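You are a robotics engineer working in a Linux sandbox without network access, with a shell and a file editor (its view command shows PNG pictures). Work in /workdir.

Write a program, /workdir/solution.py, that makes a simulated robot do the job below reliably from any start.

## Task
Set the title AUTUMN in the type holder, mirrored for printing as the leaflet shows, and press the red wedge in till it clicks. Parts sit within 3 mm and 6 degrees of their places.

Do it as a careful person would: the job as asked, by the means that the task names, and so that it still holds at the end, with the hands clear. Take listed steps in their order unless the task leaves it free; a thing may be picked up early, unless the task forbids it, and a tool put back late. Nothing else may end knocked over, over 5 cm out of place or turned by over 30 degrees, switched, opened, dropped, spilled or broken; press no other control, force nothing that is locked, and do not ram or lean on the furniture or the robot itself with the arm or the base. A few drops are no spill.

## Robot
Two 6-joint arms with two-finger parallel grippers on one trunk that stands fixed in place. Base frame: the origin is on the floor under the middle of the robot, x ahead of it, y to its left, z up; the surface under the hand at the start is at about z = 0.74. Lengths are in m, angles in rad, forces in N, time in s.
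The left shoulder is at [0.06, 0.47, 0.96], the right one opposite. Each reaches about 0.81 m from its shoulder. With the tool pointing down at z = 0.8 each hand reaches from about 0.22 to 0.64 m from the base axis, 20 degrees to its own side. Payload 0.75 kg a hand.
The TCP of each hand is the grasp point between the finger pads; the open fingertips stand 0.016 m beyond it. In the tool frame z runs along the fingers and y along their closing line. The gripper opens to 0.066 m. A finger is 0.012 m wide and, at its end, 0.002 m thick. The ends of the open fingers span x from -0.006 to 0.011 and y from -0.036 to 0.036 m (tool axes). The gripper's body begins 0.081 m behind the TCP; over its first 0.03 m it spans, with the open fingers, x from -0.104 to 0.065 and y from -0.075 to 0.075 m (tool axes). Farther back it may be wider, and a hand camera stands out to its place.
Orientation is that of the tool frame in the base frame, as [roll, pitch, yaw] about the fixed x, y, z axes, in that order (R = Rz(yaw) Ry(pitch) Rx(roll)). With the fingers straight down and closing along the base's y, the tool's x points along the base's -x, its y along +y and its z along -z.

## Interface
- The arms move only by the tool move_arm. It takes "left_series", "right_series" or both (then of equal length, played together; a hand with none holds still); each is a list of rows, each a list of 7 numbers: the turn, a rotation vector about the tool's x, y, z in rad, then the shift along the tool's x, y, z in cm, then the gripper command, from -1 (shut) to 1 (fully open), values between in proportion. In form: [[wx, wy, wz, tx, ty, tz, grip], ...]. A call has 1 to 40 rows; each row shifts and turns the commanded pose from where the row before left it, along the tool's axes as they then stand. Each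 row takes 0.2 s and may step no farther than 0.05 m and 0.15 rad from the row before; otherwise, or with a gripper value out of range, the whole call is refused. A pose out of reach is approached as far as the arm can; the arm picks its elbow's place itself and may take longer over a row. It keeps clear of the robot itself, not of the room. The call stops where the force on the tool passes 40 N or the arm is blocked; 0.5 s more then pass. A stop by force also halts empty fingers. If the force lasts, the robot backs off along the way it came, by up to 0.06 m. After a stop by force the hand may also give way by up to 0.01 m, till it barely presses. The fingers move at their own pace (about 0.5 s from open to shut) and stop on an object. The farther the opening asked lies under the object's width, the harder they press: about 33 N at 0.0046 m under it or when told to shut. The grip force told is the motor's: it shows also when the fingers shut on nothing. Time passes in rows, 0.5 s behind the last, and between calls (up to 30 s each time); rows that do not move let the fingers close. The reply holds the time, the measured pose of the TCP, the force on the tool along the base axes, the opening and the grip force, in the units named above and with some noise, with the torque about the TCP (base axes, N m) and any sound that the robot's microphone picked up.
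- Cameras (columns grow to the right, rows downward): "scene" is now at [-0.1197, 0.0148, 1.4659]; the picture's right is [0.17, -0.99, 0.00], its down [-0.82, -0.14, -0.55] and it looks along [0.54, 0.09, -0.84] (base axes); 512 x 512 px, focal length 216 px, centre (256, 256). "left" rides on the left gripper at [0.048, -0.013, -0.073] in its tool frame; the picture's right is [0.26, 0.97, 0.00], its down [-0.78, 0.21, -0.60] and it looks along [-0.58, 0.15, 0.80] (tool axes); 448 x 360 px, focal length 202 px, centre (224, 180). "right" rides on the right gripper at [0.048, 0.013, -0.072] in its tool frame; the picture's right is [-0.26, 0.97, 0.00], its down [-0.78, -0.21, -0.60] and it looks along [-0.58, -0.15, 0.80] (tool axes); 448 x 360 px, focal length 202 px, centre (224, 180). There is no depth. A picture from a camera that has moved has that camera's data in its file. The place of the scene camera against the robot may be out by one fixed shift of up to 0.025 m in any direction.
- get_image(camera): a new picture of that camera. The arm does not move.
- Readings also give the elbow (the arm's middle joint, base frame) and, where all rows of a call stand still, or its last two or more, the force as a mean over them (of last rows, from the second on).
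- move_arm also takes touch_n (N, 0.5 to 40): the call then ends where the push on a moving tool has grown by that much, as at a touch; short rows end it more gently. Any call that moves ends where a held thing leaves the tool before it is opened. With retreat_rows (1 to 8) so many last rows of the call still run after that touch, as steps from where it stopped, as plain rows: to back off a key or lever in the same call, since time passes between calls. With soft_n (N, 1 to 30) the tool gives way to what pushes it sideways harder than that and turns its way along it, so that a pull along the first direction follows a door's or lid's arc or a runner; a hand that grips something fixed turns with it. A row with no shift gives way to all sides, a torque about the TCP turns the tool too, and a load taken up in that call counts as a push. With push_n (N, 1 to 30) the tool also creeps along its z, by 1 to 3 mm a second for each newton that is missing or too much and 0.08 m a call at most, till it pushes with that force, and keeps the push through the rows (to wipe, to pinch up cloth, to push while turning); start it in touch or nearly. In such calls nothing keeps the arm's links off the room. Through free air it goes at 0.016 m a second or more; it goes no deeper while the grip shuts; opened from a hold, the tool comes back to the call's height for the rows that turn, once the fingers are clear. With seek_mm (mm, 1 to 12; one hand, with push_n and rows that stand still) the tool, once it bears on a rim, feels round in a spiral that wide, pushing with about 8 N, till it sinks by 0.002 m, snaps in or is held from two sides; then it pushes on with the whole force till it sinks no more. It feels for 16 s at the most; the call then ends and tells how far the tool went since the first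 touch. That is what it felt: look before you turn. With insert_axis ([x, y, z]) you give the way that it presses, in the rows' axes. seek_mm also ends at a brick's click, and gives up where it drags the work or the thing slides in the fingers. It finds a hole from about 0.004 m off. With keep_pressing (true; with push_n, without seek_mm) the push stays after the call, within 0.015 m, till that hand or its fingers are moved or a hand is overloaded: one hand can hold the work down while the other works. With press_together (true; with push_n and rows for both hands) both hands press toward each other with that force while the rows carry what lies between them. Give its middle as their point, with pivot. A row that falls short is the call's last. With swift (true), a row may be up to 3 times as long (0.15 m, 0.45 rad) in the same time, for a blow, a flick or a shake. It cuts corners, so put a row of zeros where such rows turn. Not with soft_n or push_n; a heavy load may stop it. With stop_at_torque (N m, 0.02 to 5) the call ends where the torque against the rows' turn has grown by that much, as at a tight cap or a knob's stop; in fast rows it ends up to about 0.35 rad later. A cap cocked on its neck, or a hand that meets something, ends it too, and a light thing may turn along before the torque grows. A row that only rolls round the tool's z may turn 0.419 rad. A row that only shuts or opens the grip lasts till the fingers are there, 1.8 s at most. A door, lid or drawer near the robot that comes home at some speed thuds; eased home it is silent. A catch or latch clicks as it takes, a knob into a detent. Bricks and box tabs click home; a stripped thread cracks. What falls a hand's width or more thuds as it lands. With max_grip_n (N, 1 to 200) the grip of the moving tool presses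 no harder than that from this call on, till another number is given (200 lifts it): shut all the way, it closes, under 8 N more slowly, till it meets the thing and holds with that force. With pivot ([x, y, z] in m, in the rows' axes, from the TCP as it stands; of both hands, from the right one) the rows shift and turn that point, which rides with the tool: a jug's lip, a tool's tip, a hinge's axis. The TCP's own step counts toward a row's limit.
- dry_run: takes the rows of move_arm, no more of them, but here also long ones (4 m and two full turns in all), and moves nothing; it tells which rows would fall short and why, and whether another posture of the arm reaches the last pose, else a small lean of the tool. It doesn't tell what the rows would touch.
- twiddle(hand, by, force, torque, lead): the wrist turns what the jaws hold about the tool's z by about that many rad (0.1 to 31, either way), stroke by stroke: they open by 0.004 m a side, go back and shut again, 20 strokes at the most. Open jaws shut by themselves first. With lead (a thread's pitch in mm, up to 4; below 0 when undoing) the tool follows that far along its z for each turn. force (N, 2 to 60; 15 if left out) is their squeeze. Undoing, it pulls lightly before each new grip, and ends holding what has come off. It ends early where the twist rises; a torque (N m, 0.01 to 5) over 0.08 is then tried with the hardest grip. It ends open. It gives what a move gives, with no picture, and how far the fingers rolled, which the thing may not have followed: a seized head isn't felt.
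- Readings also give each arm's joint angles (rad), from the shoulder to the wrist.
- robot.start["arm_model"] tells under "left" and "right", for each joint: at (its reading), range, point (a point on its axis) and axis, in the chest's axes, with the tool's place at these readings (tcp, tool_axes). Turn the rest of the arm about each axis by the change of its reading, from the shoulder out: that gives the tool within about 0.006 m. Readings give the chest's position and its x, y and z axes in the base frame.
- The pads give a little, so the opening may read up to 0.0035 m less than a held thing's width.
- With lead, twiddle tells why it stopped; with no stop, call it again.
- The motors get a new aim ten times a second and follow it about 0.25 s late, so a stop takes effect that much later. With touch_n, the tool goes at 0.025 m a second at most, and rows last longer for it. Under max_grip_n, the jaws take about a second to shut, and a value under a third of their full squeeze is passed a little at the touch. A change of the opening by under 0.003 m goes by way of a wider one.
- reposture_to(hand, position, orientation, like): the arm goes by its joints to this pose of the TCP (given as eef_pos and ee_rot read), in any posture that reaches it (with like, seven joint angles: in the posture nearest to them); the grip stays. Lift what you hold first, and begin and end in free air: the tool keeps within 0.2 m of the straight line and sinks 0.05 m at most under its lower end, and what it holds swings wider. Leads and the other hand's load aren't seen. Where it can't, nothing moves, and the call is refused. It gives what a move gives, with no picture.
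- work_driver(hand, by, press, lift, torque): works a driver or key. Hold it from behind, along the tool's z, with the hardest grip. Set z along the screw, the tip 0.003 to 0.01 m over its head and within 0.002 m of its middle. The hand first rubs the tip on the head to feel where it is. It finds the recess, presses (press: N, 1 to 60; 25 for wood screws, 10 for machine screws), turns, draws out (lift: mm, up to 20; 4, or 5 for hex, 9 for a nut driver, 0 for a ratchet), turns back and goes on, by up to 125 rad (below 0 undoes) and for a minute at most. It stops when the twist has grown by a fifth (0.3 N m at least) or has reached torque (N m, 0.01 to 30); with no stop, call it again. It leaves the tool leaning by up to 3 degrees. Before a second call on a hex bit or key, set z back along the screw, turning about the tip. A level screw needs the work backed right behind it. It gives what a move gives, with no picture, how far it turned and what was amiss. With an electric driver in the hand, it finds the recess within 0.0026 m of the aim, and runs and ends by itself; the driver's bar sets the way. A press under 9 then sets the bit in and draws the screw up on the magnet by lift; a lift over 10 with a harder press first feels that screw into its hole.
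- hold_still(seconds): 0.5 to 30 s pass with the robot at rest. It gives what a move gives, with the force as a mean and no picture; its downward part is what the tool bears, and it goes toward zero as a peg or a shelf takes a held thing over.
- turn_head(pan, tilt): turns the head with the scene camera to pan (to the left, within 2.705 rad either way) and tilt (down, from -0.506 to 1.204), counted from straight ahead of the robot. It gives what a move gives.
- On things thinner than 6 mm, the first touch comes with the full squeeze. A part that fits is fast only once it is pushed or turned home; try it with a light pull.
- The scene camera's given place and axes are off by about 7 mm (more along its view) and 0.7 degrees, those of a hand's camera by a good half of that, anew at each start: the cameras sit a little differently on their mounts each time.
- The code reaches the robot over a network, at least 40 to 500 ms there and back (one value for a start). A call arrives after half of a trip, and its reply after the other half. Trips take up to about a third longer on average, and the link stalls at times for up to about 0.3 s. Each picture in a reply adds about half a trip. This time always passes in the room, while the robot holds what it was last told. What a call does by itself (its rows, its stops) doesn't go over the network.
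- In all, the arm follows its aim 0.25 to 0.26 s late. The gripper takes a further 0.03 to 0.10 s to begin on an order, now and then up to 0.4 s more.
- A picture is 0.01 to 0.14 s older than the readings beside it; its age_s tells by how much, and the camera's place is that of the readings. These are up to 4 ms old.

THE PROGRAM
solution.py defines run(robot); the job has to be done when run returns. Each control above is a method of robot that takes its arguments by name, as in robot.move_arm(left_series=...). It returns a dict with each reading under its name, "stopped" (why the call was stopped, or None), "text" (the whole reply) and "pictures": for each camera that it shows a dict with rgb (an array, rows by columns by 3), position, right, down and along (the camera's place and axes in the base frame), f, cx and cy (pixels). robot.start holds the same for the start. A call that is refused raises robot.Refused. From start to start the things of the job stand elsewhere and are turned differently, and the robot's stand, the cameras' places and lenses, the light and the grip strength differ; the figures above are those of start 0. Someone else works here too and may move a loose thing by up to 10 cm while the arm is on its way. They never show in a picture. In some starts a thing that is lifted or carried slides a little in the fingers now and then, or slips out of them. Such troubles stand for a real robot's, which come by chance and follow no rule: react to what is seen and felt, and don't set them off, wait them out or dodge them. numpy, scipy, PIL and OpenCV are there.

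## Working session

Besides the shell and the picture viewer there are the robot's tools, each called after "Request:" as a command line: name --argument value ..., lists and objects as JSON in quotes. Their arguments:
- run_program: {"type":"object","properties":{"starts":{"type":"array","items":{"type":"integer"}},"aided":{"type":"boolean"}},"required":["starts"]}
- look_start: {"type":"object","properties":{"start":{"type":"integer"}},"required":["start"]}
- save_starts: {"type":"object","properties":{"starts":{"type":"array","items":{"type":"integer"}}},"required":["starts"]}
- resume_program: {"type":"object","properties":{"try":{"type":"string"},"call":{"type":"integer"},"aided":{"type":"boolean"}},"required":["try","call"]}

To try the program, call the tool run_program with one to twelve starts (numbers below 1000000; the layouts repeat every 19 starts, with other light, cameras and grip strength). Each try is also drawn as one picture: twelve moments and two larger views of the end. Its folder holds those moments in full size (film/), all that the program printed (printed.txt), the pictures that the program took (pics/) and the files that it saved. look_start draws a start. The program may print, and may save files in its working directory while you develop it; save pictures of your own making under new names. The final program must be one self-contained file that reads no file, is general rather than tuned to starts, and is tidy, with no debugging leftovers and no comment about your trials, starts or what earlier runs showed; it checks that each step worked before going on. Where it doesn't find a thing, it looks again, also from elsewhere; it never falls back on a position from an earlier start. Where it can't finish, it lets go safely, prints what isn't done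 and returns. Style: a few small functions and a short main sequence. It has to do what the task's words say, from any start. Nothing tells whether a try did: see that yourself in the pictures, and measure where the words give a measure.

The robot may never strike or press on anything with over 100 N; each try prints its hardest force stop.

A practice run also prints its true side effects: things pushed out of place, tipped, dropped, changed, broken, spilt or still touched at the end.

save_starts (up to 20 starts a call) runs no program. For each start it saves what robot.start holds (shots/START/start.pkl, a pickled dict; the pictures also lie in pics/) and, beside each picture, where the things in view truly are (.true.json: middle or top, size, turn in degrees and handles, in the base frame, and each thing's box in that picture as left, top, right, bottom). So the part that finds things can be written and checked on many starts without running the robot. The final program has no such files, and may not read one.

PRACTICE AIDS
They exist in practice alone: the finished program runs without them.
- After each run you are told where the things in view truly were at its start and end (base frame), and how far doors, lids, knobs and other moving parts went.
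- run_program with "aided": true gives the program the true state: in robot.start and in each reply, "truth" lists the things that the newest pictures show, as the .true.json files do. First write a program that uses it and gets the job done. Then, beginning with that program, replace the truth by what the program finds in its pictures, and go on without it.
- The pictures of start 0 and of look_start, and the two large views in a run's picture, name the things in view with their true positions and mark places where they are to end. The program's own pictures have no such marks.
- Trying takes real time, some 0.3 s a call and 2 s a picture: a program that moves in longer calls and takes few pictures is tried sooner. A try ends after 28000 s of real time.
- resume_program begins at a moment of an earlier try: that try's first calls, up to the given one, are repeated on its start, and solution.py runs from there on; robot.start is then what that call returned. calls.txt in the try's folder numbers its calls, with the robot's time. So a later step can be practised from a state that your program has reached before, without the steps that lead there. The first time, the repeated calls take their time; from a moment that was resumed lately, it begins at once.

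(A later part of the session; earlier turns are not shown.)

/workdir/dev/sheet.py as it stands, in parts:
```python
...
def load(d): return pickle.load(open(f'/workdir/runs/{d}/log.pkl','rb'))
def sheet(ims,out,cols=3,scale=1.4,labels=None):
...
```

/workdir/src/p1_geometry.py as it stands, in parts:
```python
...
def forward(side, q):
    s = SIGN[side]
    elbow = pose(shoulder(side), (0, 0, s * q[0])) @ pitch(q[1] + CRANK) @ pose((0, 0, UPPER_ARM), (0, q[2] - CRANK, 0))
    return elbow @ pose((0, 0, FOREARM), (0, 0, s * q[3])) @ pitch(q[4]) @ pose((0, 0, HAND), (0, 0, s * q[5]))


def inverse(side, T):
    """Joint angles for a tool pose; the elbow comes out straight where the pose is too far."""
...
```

```bash
cd /workdir; grep -v settle runs/009_start17/printed.txt | head -40; grep settle runs/009_start17/printed.txt | head -30; ls runs/009_start17 runs/009_start17/film; tail -3 runs/009_start17/calls.txt | cut -c1-400
```

```text
> survey call 0 
> overview call 0  
  look 0 call 4 l 0.3s  jump [-0.0 -0.0 0.0 0.0 0.0 0.0]
  look 1 call 6 l 1.4s V+0.84/62 holder+0.91/175 jump [-1.0 1.2 -5.6 -0.9 0.3 1.4]
  look 2 call 10 l 1.0s V+0.82/62 N+0.93/61 holder+0.82/209 jump [2.8 -3.3 3.9 -0.5 -0.3 -1.3]
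  look 3 call 14 l 0.8s V+0.85/26 N+0.97/74 holder+0.96/146 jump [1.2 0.4 1.0 -0.1 0.2 -0.5]
  look 4 call 21 r 0.7s M+0.90/86 jump [0.1 -0.2 -3.7 0.3 0.0 0.1]
  look 5 call 25 r 1.1s V+0.76/62 M+0.84/94 W+0.85/93 wedge+0.82/33 jump [3.8 5.4 -2.2 0.2 0.0 -2.2]
  look 6 call 27 r 0.8s V+0.77/62 N+0.81/86 M+0.85/52 W+0.93/80 wedge+0.79/34 holder+0.87/211 jump [-2.4 -3.4 3.9 -0.1 0.1 -0.4]
  look 7 call 31 r 1.3s V+0.79/48 N+0.70/86 M+0.92/86 W+0.90/81 U+0.85/74 holder+0.92/223 jump [-0.2 -0.7 0.8 0.2 0.0 0.1]
> search call 31 
  look 8 call 35 r 0.9s M+0.72/98 W+0.85/33 wedge+0.87/23 U-0.80/15 holder+0.73/63 jump [0.6 1.2 1.8 0.8 0.1 -0.9]
  look 9 call 37 r 0.4s M+0.75/79 wedge+0.91/22 holder+0.75/52 jump [1.2 -0.2 -0.0 -0.2 0.3 0.1]
  look 10 call 41 r 0.6s V-0.79/14 M+0.80/98 W+0.70/93 U+0.68/76 T+0.89/72 jump [1.4 0.8 -0.6 0.4 0.1 0.1]
  look 11 call 44 r 1.0s V+0.73/62 M+0.81/81 W+0.83/93 wedge+0.88/34 T-1.00/9 holder+0.68/22 jump [0.2 0.4 -0.1 -0.2 -0.3 -0.2]
  look 12 call 48 r 1.2s N+0.91/55 M+0.83/84 wedge-0.64/14 holder-0.67/12 jump [-0.7 0.5 0.2 -0.1 0.0 -0.1]
  look 13 call 52 r 1.2s M+0.66/98 W-0.94/17 wedge+0.81/16 jump [0.4 -0.4 0.4 0.3 0.1 0.1]
  look 14 call 56 r 0.5s U+0.96/25 T+0.82/72 holder-0.53/60 jump [0.0 -2.0 -0.4 0.4 -0.1 -0.2]
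  look 15 call 60 r 0.7s V+0.73/62 M+0.83/30 W+0.80/83 U+0.86/76 T+0.96/56 holder+0.79/113 jump [1.5 0.1 1.5 0.1 -0.4 0.0]
  look 16 call 64 r 0.5s V+0.92/62 N+0.69/71 M+0.82/33 W+0.84/93 U+0.86/76 holder+0.88/182 jump [-0.8 -0.1 2.0 -0.1 -0.5 -0.1]
  look 17 call 67 r 1.5s V+0.88/50 N+0.71/86 W+0.83/30 holder+0.86/231 jump [-0.5 -0.5 -0.2 0.2 0.1 0.1]
  look 18 call 70 r 1.4s V-1.00/19 N+0.88/86 U+0.95/75 A+0.98/65 holder+0.93/55 jump [0.6 -0.4 -0.8 0.0 -0.1 -0.1]
  look 19 call 74 r 0.8s V+0.90/30 N+0.99/74 U-1.00/10 A+0.90/77 jump [0.3 -0.8 -0.7 0.1 0.2 -0.1]
  look 20 call 78 r 0.8s N+0.83/86 jump [-0.2 -1.0 -0.2 0.1 -0.1 -0.0]
  look 21 call 82 r 0.6s N-0.82/17 jump [-0.0 0.0 0.0 0.0 0.0 0.0]
  look 22 call 90 l 0.6s  jump [0.0 0.0 0.0 -0.0 0.0 -0.0]
  look 23 call 94 l 0.6s  jump [0.0 0.0 0.0 -0.0 0.0 -0.0]
  look 24 call 97 l 0.9s  jump [0.0 -0.0 0.0 -0.0 0.0 -0.0]
  !! call 98 stopped in row 4 (left hand): the arm was blocked (forearm on something outside); the commanded pose is now the measured one []
  SETBACK in search : the left arm was stopped: stopped in row 4 (left hand): the arm was blocked (forearm on something outside); the commanded pose is now the measured one
  SETBACK in survey : the left arm was stopped: stopped in row 4 (left hand): the arm was blocked (forearm on something outside); the commanded pose is now the measured one
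Traceback (most recent call last):
  File "solution.py", line 977, in run
    try: _run(Spy(robot))
         ~~~~^^^^^^^^^^^^
  File "solution.py", line 901, in run
    survey(world)
    ~~~~~~^^^^^^^
  File "solution.py", line 964, in g
    try: return f(*a,**k)
runs/009_start17:
calls.txt
film
film.png
log.pkl
map.png
pics
printed.txt
solution.py
v000.jpg
v001.jpg
v002.jpg
v003.jpg
v004.jpg
v005.jpg
v006.jpg
v007.jpg
v008.jpg
v009.jpg
v010.jpg
v011.jpg
v012.jpg
v013.jpg
v014.jpg
v015.jpg
v016.jpg
v017.jpg
v018.jpg
v019.jpg
v020.jpg
v021.jpg
v022.jpg
v023.jpg
v024.jpg

runs/009_start17/film:
00_0s.png
01_11s.png
02_36s.png
03_50s.png
04_63s.png
05_77s.png
06_99s.png
07_115s.png
08_128s.png
09_147s.png
10_177s.png
11_192s.png
96 189.7 s move_arm
97 189.9 s get_image
98 192.3 s move_arm
```

View /workdir/runs/009_start17/film.png

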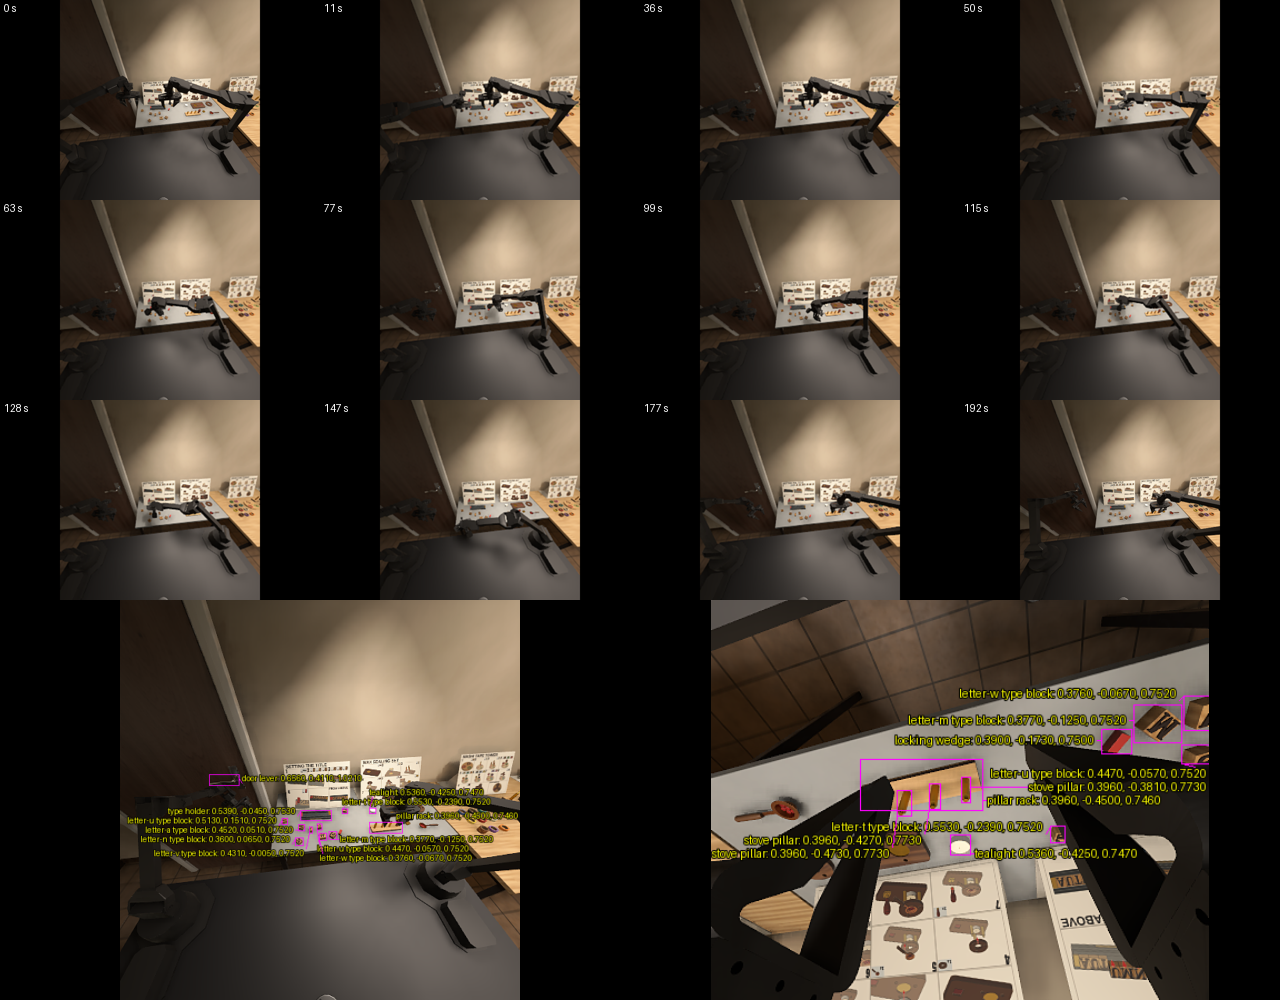

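```bash
cd /workdir/dev; cat > t5.py <<'E'
from lib import *
L=load('007_start50'); D=[]
u=2*np.pi/4096
for t,r in L:
    if t.startswith('ax'):
        side=r['cmd'][0]; j=np.delete(r[side+'_joint angles'],2); D.append((j,r[side+'_eef_pos'],inverse(side,np.block([[r['cmd'][2],r['cmd'][1][:,None]],[np.zeros((1,3)),1]]))))
J=np.array([d[0] for d in D]); 
for k in range(6):
    ph=np.angle(np.exp(2j*np.pi*J[:,k]/u).mean())/2/np.pi*u; print(k,abs(np.exp(2j*np.pi*J[:,k]/u).mean()),ph); J[:,k]=np.round((J[:,k]-ph)/u)*u+ph
R=np.array([forward(side,j)[:3,3]-d[1] for j,d in zip(J,D)])*1e3
print(R.mean(0),R.std(0))
for j,d in list(zip(J,D))[:45]: print(((d[2]-J[0])*1e3).round(1),((j-J[0])*1e3).round(1),((d[2]-j)*1e3).round(1))
E
python t5.py; cd ..; python - <<'E'
import sys; sys.path.insert(0,'dev')
from sheet import *
sheet([cv2.imread(f'runs/009_start17/v{n:03d}.jpg')[...,::-1] for n in (0,1,2,3,5,10,12,13,14)],'a.png',3,0.7,[0,1,2,3,5,10,12,13,14])
E
```

```text
0 0.3097351212160379 -0.0006618041554995011
1 0.07167348575153532 -0.0005884788697133594
2 0.30974417104472013 0.00014568675070613445
3 0.19371859624632654 0.000491404399549699
4 0.2345077568256236 -0.0005744019974320892
5 0.10982656177820757 0.0005487141877806179
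[ 0.282 -0.199 -0.322] [0.347 0.363 0.481]
[ -4.7   1.    2.4   9.7  -8.3 -10.2] [0. 0. 0. 0. 0. 0.] [ -4.7   1.    2.4   9.7  -8.3 -10.2]
[-5.9  3.6 -2.7  8.8 -5.7 -9.7] [ 0.   1.5 -4.6  0.   0.   0. ] [-5.9  2.   1.9  8.8 -5.7 -9.7]
[-7.   6.2 -7.8  8.  -3.  -9.2] [ -3.1   4.6 -10.7   0.    3.1   0. ] [-4.   1.6  2.9  8.  -6.1 -9.2]
[ -8.2   8.8 -12.9   7.1  -0.3  -8.7] [ -4.6   9.2 -18.4   0.    6.1   0. ] [-3.6 -0.4  5.5  7.1 -6.5 -8.7]
[-10.5  14.1 -23.2   5.4   5.   -7.7] [ -6.1  13.8 -27.6   0.   12.3   3.1] [ -4.4   0.3   4.4   5.4  -7.2 -10.8]
[-12.8  19.5 -33.7   3.7  10.5  -6.7] [ -7.7  18.4 -38.3  -1.5  16.9   3.1] [-5.2  1.1  4.7  5.2 -6.4 -9.7]
[-15.1  24.9 -44.2   1.9  15.9  -5.6] [ -9.2  26.1 -52.2  -3.1  23.    3.1] [-5.9 -1.2  7.9  5.  -7.1 -8.6]
[-14.   22.2 -38.9   2.8  13.2  -6.1] [ -9.2  26.1 -52.2  -3.1  23.    3.1] [-4.8 -3.9 13.2  5.9 -9.8 -9.2]
[-12.8  19.5 -33.7   3.7  10.5  -6.7] [ -9.2  26.1 -49.1  -3.1  21.5   3.1] [ -3.6  -6.6  15.4   6.7 -11.   -9.7]
[-11.7  16.8 -28.5   4.5   7.8  -7.2] [ -9.2  26.1 -49.1  -3.1  21.5   3.1] [ -2.5  -9.3  20.6   7.6 -13.7 -10.2]
[-10.5  14.1 -23.2   5.4   5.   -7.7] [ -9.2  26.1 -41.4  -3.1  18.4   3.1] [ -1.3 -12.   18.2   8.4 -13.4 -10.8]
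[ -8.2   8.8 -12.9   7.1  -0.3  -8.7] [ -9.2  24.5 -26.1   1.5   4.6  -3.1] [  1.  -15.7  13.2   5.6  -4.9  -5.6]
[-5.9  3.6 -2.7  8.8 -5.7 -9.7] [ -7.7  24.5 -15.3   4.6   0.   -4.6] [  1.8 -21.   12.6   4.2  -5.7  -5.1]
[ -3.5  -1.6   7.4  10.5 -11.  -10.7] [-6.1 23.  -4.6  6.1 -6.1 -6.1] [  2.6 -24.6  12.    4.4  -4.8  -4.5]
[ -1.2  -6.8  17.4  12.3 -16.2 -11.6] [ -3.1  19.9   6.1   6.1 -10.7  -6.1] [  1.9 -26.7  11.3   6.1  -5.5  -5.4]
[  1.2 -11.9  27.3  14.  -21.4 -12.5] [ -1.5  13.8  16.9   9.2 -16.9  -7.7] [  2.8 -25.7  10.5   4.8  -4.5  -4.8]
[  3.6 -16.9  37.2  15.7 -26.6 -13.4] [  3.1  10.7  26.1  10.7 -21.5  -7.7] [  0.5 -27.7  11.1   5.   -5.1  -5.7]
[  2.4 -14.4  32.3  14.9 -24.  -12.9] [  3.1  10.7  26.1  10.7 -21.5  -7.7] [ -0.7 -25.2   6.2   4.1  -2.5  -5.3]
[  1.2 -11.9  27.3  14.  -21.4 -12.5] [  3.1  10.7  26.1  10.7 -21.5  -9.2] [ -1.9 -22.6   1.3   3.3   0.1  -3.3]
[ -1.2  -6.8  17.4  12.3 -16.2 -11.6] [  3.1  10.7  24.5  10.7 -19.9  -9.2] [ -4.2 -17.5  -7.1   1.5   3.7  -2.4]
[ -3.5  -1.6   7.4  10.5 -11.  -10.7] [  0.   10.7  12.3   9.2 -12.3  -9.2] [ -3.5 -12.4  -4.9   1.3   1.3  -1.4]
[ -5.1  -3.6  11.3  11.7 -11.9 -13.5] [  0.    9.2  12.3   9.2 -12.3  -7.7] [ -5.1 -12.8  -1.    2.5   0.4  -5.8]
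[ -6.6  -5.6  15.1  12.9 -12.8 -16.4] [ -3.1   9.2  12.3   9.2 -12.3 -12.3] [ -3.5 -14.8   2.8   3.7  -0.5  -4.1]
[ -8.1  -7.5  18.9  14.1 -13.7 -19.2] [ -4.6   9.2  12.3  10.7 -12.3 -16.9] [ -3.5 -16.7   6.6   3.3  -1.4  -2.3]
[ -9.7  -9.5  22.7  15.3 -14.5 -22. ] [ -6.1   9.2  12.3  10.7 -12.3 -16.9] [ -3.6 -18.7  10.4   4.5  -2.3  -5.2]
[-12.8 -13.4  30.2  17.6 -16.2 -27.7] [ -7.7   6.1  19.9  12.3 -12.3 -21.5] [ -5.1 -19.5  10.3   5.3  -4.   -6.3]
[-15.9 -17.2  37.6  19.9 -17.9 -33.4] [-10.7   6.1  24.5  13.8 -12.3 -29.1] [ -5.2 -23.3  13.1   6.1  -5.6  -4.3]
[-19.1 -21.   45.   22.2 -19.5 -39.1] [-15.3   6.1  33.7  18.4 -13.8 -35.3] [ -3.7 -27.1  11.3   3.8  -5.7  -3.8]
[-17.5 -19.1  41.3  21.1 -18.7 -36.3] [-15.3   4.6  35.3  18.4 -13.8 -35.3] [ -2.2 -23.7   6.    2.7  -4.9  -1. ]
[-15.9 -17.2  37.6  19.9 -17.9 -33.4] [-15.3   4.6  35.3  18.4 -13.8 -35.3] [ -0.6 -21.8   2.4   1.5  -4.1   1.9]
[-14.4 -15.3  33.9  18.8 -17.1 -30.6] [-15.3   4.6  35.3  18.4 -13.8 -35.3] [  1.  -19.9  -1.4   0.4  -3.3   4.7]
[-12.8 -13.4  30.2  17.6 -16.2 -27.7] [-15.3   4.6  29.1  15.3 -13.8 -29.1] [  2.5 -18.    1.    2.3  -2.4   1.4]
[ -9.7  -9.5  22.7  15.3 -14.5 -22. ] [-10.7   3.1  24.5  13.8 -13.8 -21.5] [  1.  -12.6  -1.9   1.4  -0.7  -0.6]
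[ -6.6  -5.6  15.1  12.9 -12.8 -16.4] [ -9.2   3.1  19.9  12.3 -12.3 -16.9] [ 2.6 -8.7 -4.9  0.6 -0.5  0.5]
[ -3.5  -1.6   7.4  10.5 -11.  -10.7] [ -6.1   3.1  10.7  10.7 -12.3 -13.8] [ 2.6 -4.7 -3.3 -0.2  1.3  3.2]
[-0.5  2.3 -0.3  8.2 -9.1 -4.9] [ -3.1   4.6   3.1   6.1 -10.7  -7.7] [ 2.6 -2.3 -3.4  2.   1.6  2.7]
[ 2.6  6.4 -8.2  5.8 -7.2  0.8] [ 0.   4.6 -9.2  4.6 -7.7  0. ] [2.6 1.8 1.  1.2 0.5 0.8]
[  5.6  10.4 -16.1   3.4  -5.2   6.5] [  3.1   6.1 -13.8   1.5  -6.1   6.1] [ 2.6  4.3 -2.3  1.8  0.9  0.3]
[  4.1   8.4 -12.1   4.6  -6.2   3.6] [  3.1   9.2 -15.3   1.5  -6.1   7.7] [ 1.  -0.8  3.2  3.  -0.1 -4.1]
[ 2.6  6.4 -8.2  5.8 -7.2  0.8] [  3.1   9.2 -15.3   1.5  -6.1   6.1] [-0.5 -2.8  7.2  4.2 -1.1 -5.4]
[-0.5  2.3 -0.3  8.2 -9.1 -4.9] [  3.1   9.2 -13.8   1.5  -6.1   0. ] [-3.5 -6.9 13.5  6.6 -3.  -4.9]
[ -3.5  -1.6   7.4  10.5 -11.  -10.7] [ 0.   9.2 -3.1  6.1 -7.7 -7.7] [ -3.5 -10.8  10.5   4.4  -3.3  -3. ]
[-3.5 -3.3  7.   9.6 -9.1 -9.2] [-1.5  9.2 -1.5  6.1 -7.7 -7.7] [ -2.  -12.6   8.5   3.4  -1.4  -1.5]
[-3.5 -5.1  6.5  8.6 -7.3 -7.7] [-1.5  9.2 -1.5  6.1 -7.7 -7.7] [ -2.  -14.3   8.1   2.4   0.4  -0. ]
[-3.5 -6.7  6.1  7.6 -5.4 -6.2] [-1.5  6.1 -1.5  6.1 -7.7 -7.7] [ -2.  -12.9   7.6   1.5   2.3   1.4]
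```

View /workdir/pics/a.png

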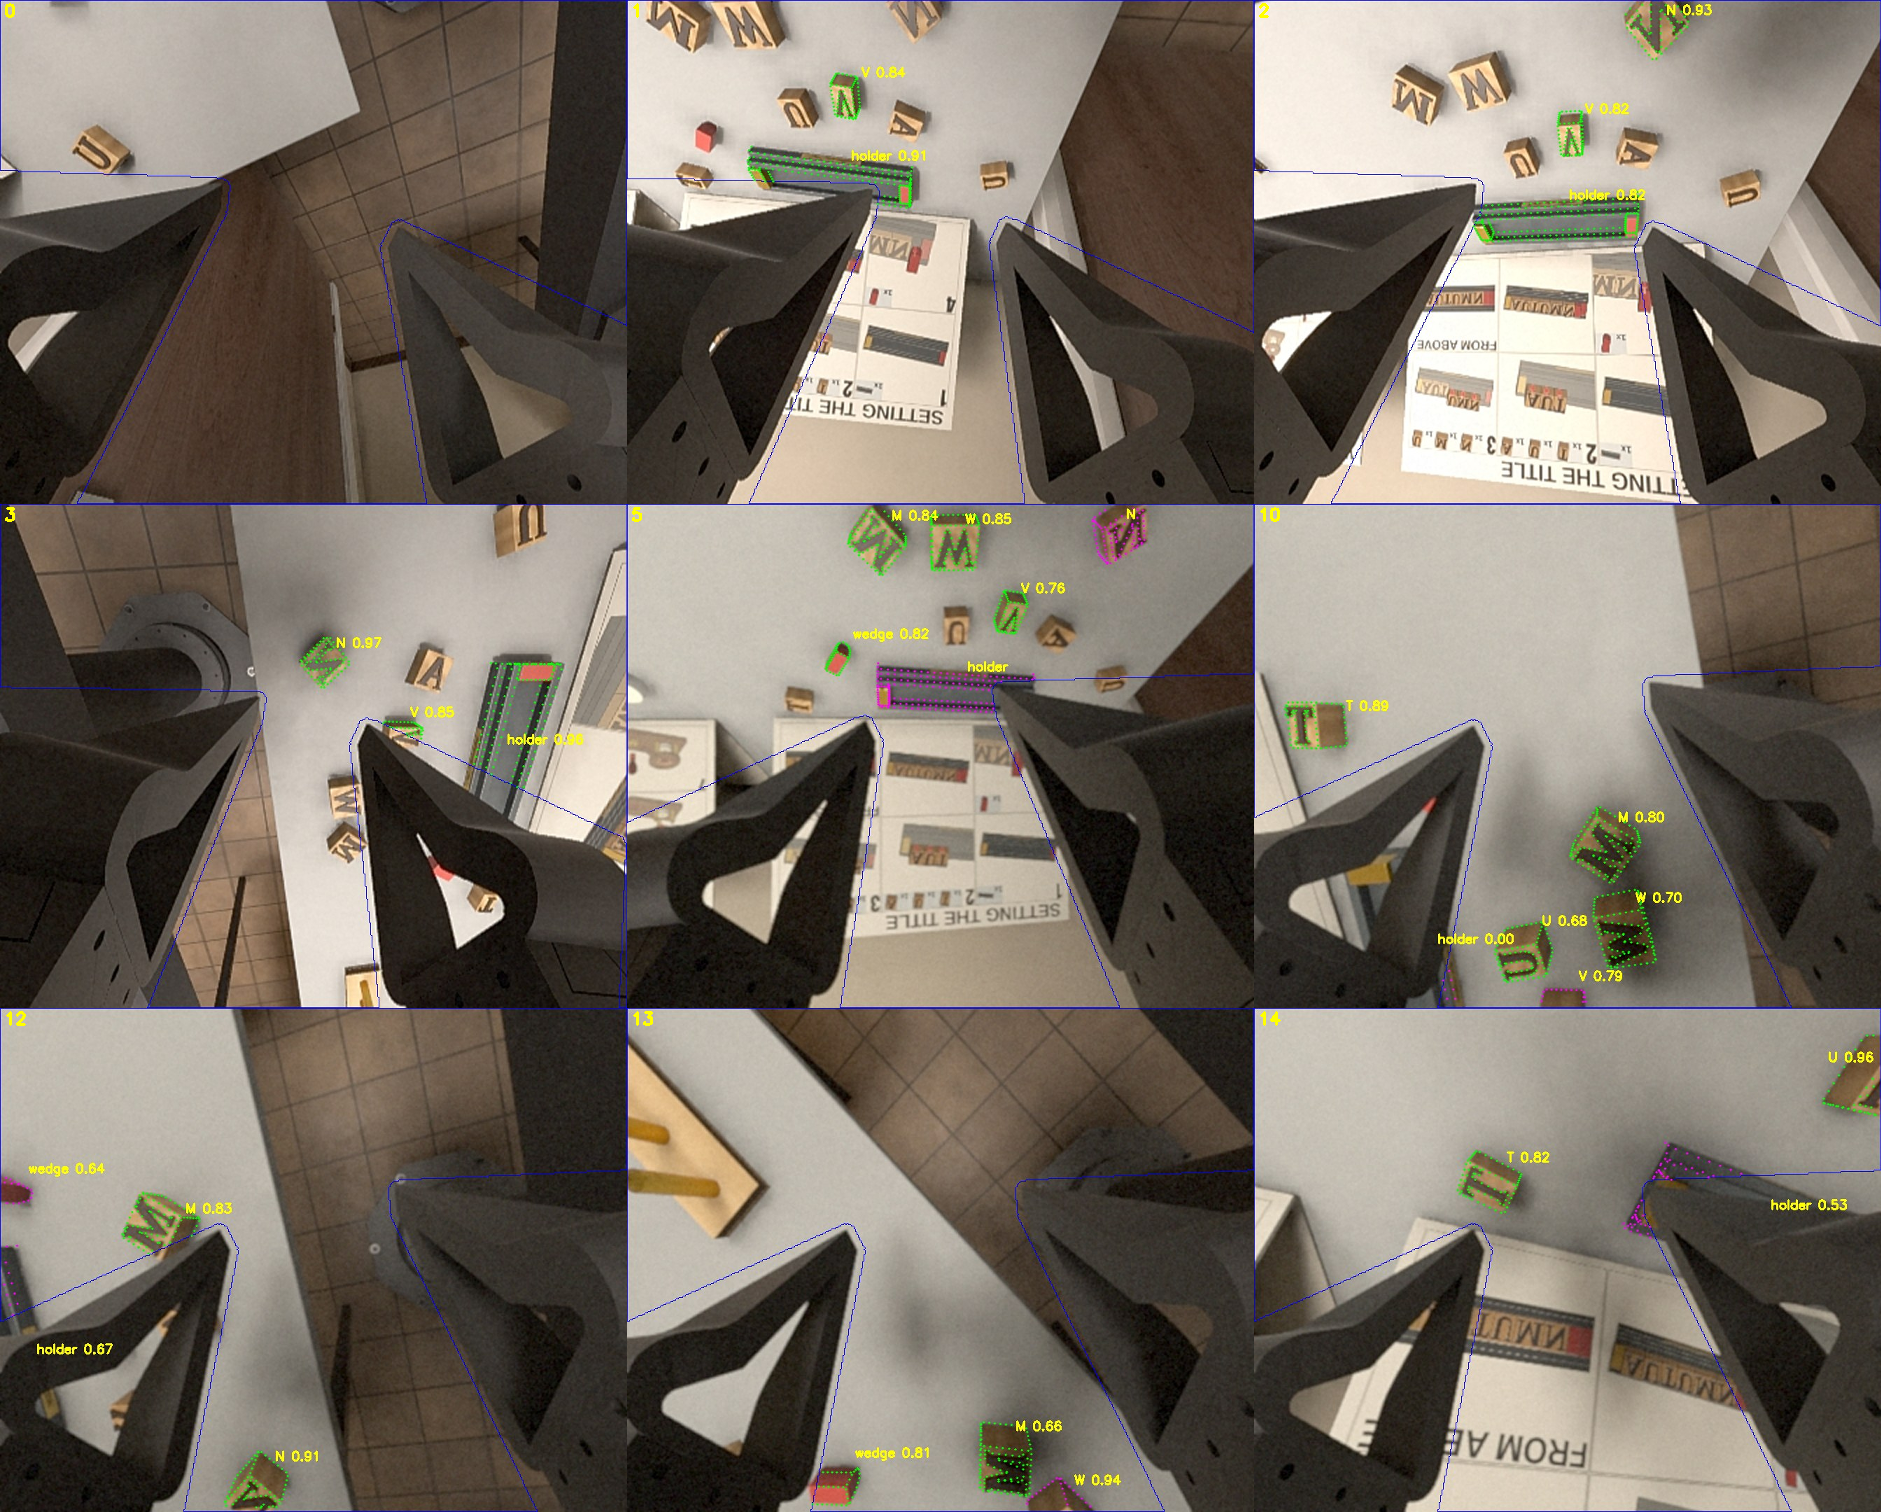

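```bash
cd /workdir; ls; ls src dev runs 2>/dev/null; wc -l src/* dev/*
```

```text
__pycache__
dev
pics
runs
shots
solution.py
src
start0
dev:
004_start12.txt
006_start126.txt
008_start18.txt
008_start31.txt
008_start63.txt
base.py
build.sh
c126b.pkl
cal.py
cal2.py
cal3.py
cal4.py
debug.py
e1.py
e2.py
e3.py
e4.py
e5.py
fing0.py
fing1.py
lib.py
m1.py
rep1.py
sheet.py
t1.py
t2.py
t3.py
t4.py
t5.py

runs:
002_start13
003_start0
004_start12
006_start126
007_start50
008_start18
008_start31
008_start58
008_start63
009_start0
009_start1
009_start17

src:
p1_geometry.py
p2_shapes.py
p3_vision.py
p4_belief.py
p5_arm.py
p6_world.py
p7_room.py
p8_moves.py
      84 src/p1_geometry.py
      96 src/p2_shapes.py
     163 src/p3_vision.py
      80 src/p4_belief.py
     110 src/p5_arm.py
     182 src/p6_world.py
      86 src/p7_room.py
      97 src/p8_moves.py
      24 dev/004_start12.txt
      46 dev/006_start126.txt
      46 dev/008_start18.txt
      46 dev/008_start31.txt
      45 dev/008_start63.txt
      60 dev/base.py
       5 dev/build.sh
  172833 dev/c126b.pkl
      65 dev/cal.py
     107 dev/cal2.py
      35 dev/cal3.py
      28 dev/cal4.py
      83 dev/debug.py
      26 dev/e1.py
      22 dev/e2.py
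      45 dev/e3.py
      17 dev/e4.py
      24 dev/e5.py
      17 dev/fing0.py
      50 dev/fing1.py
      25 dev/lib.py
       3 dev/m1.py
      17 dev/rep1.py
      23 dev/sheet.py
      15 dev/t1.py
      15 dev/t2.py
       9 dev/t3.py
      26 dev/t4.py
      12 dev/t5.py
  174667 total
```

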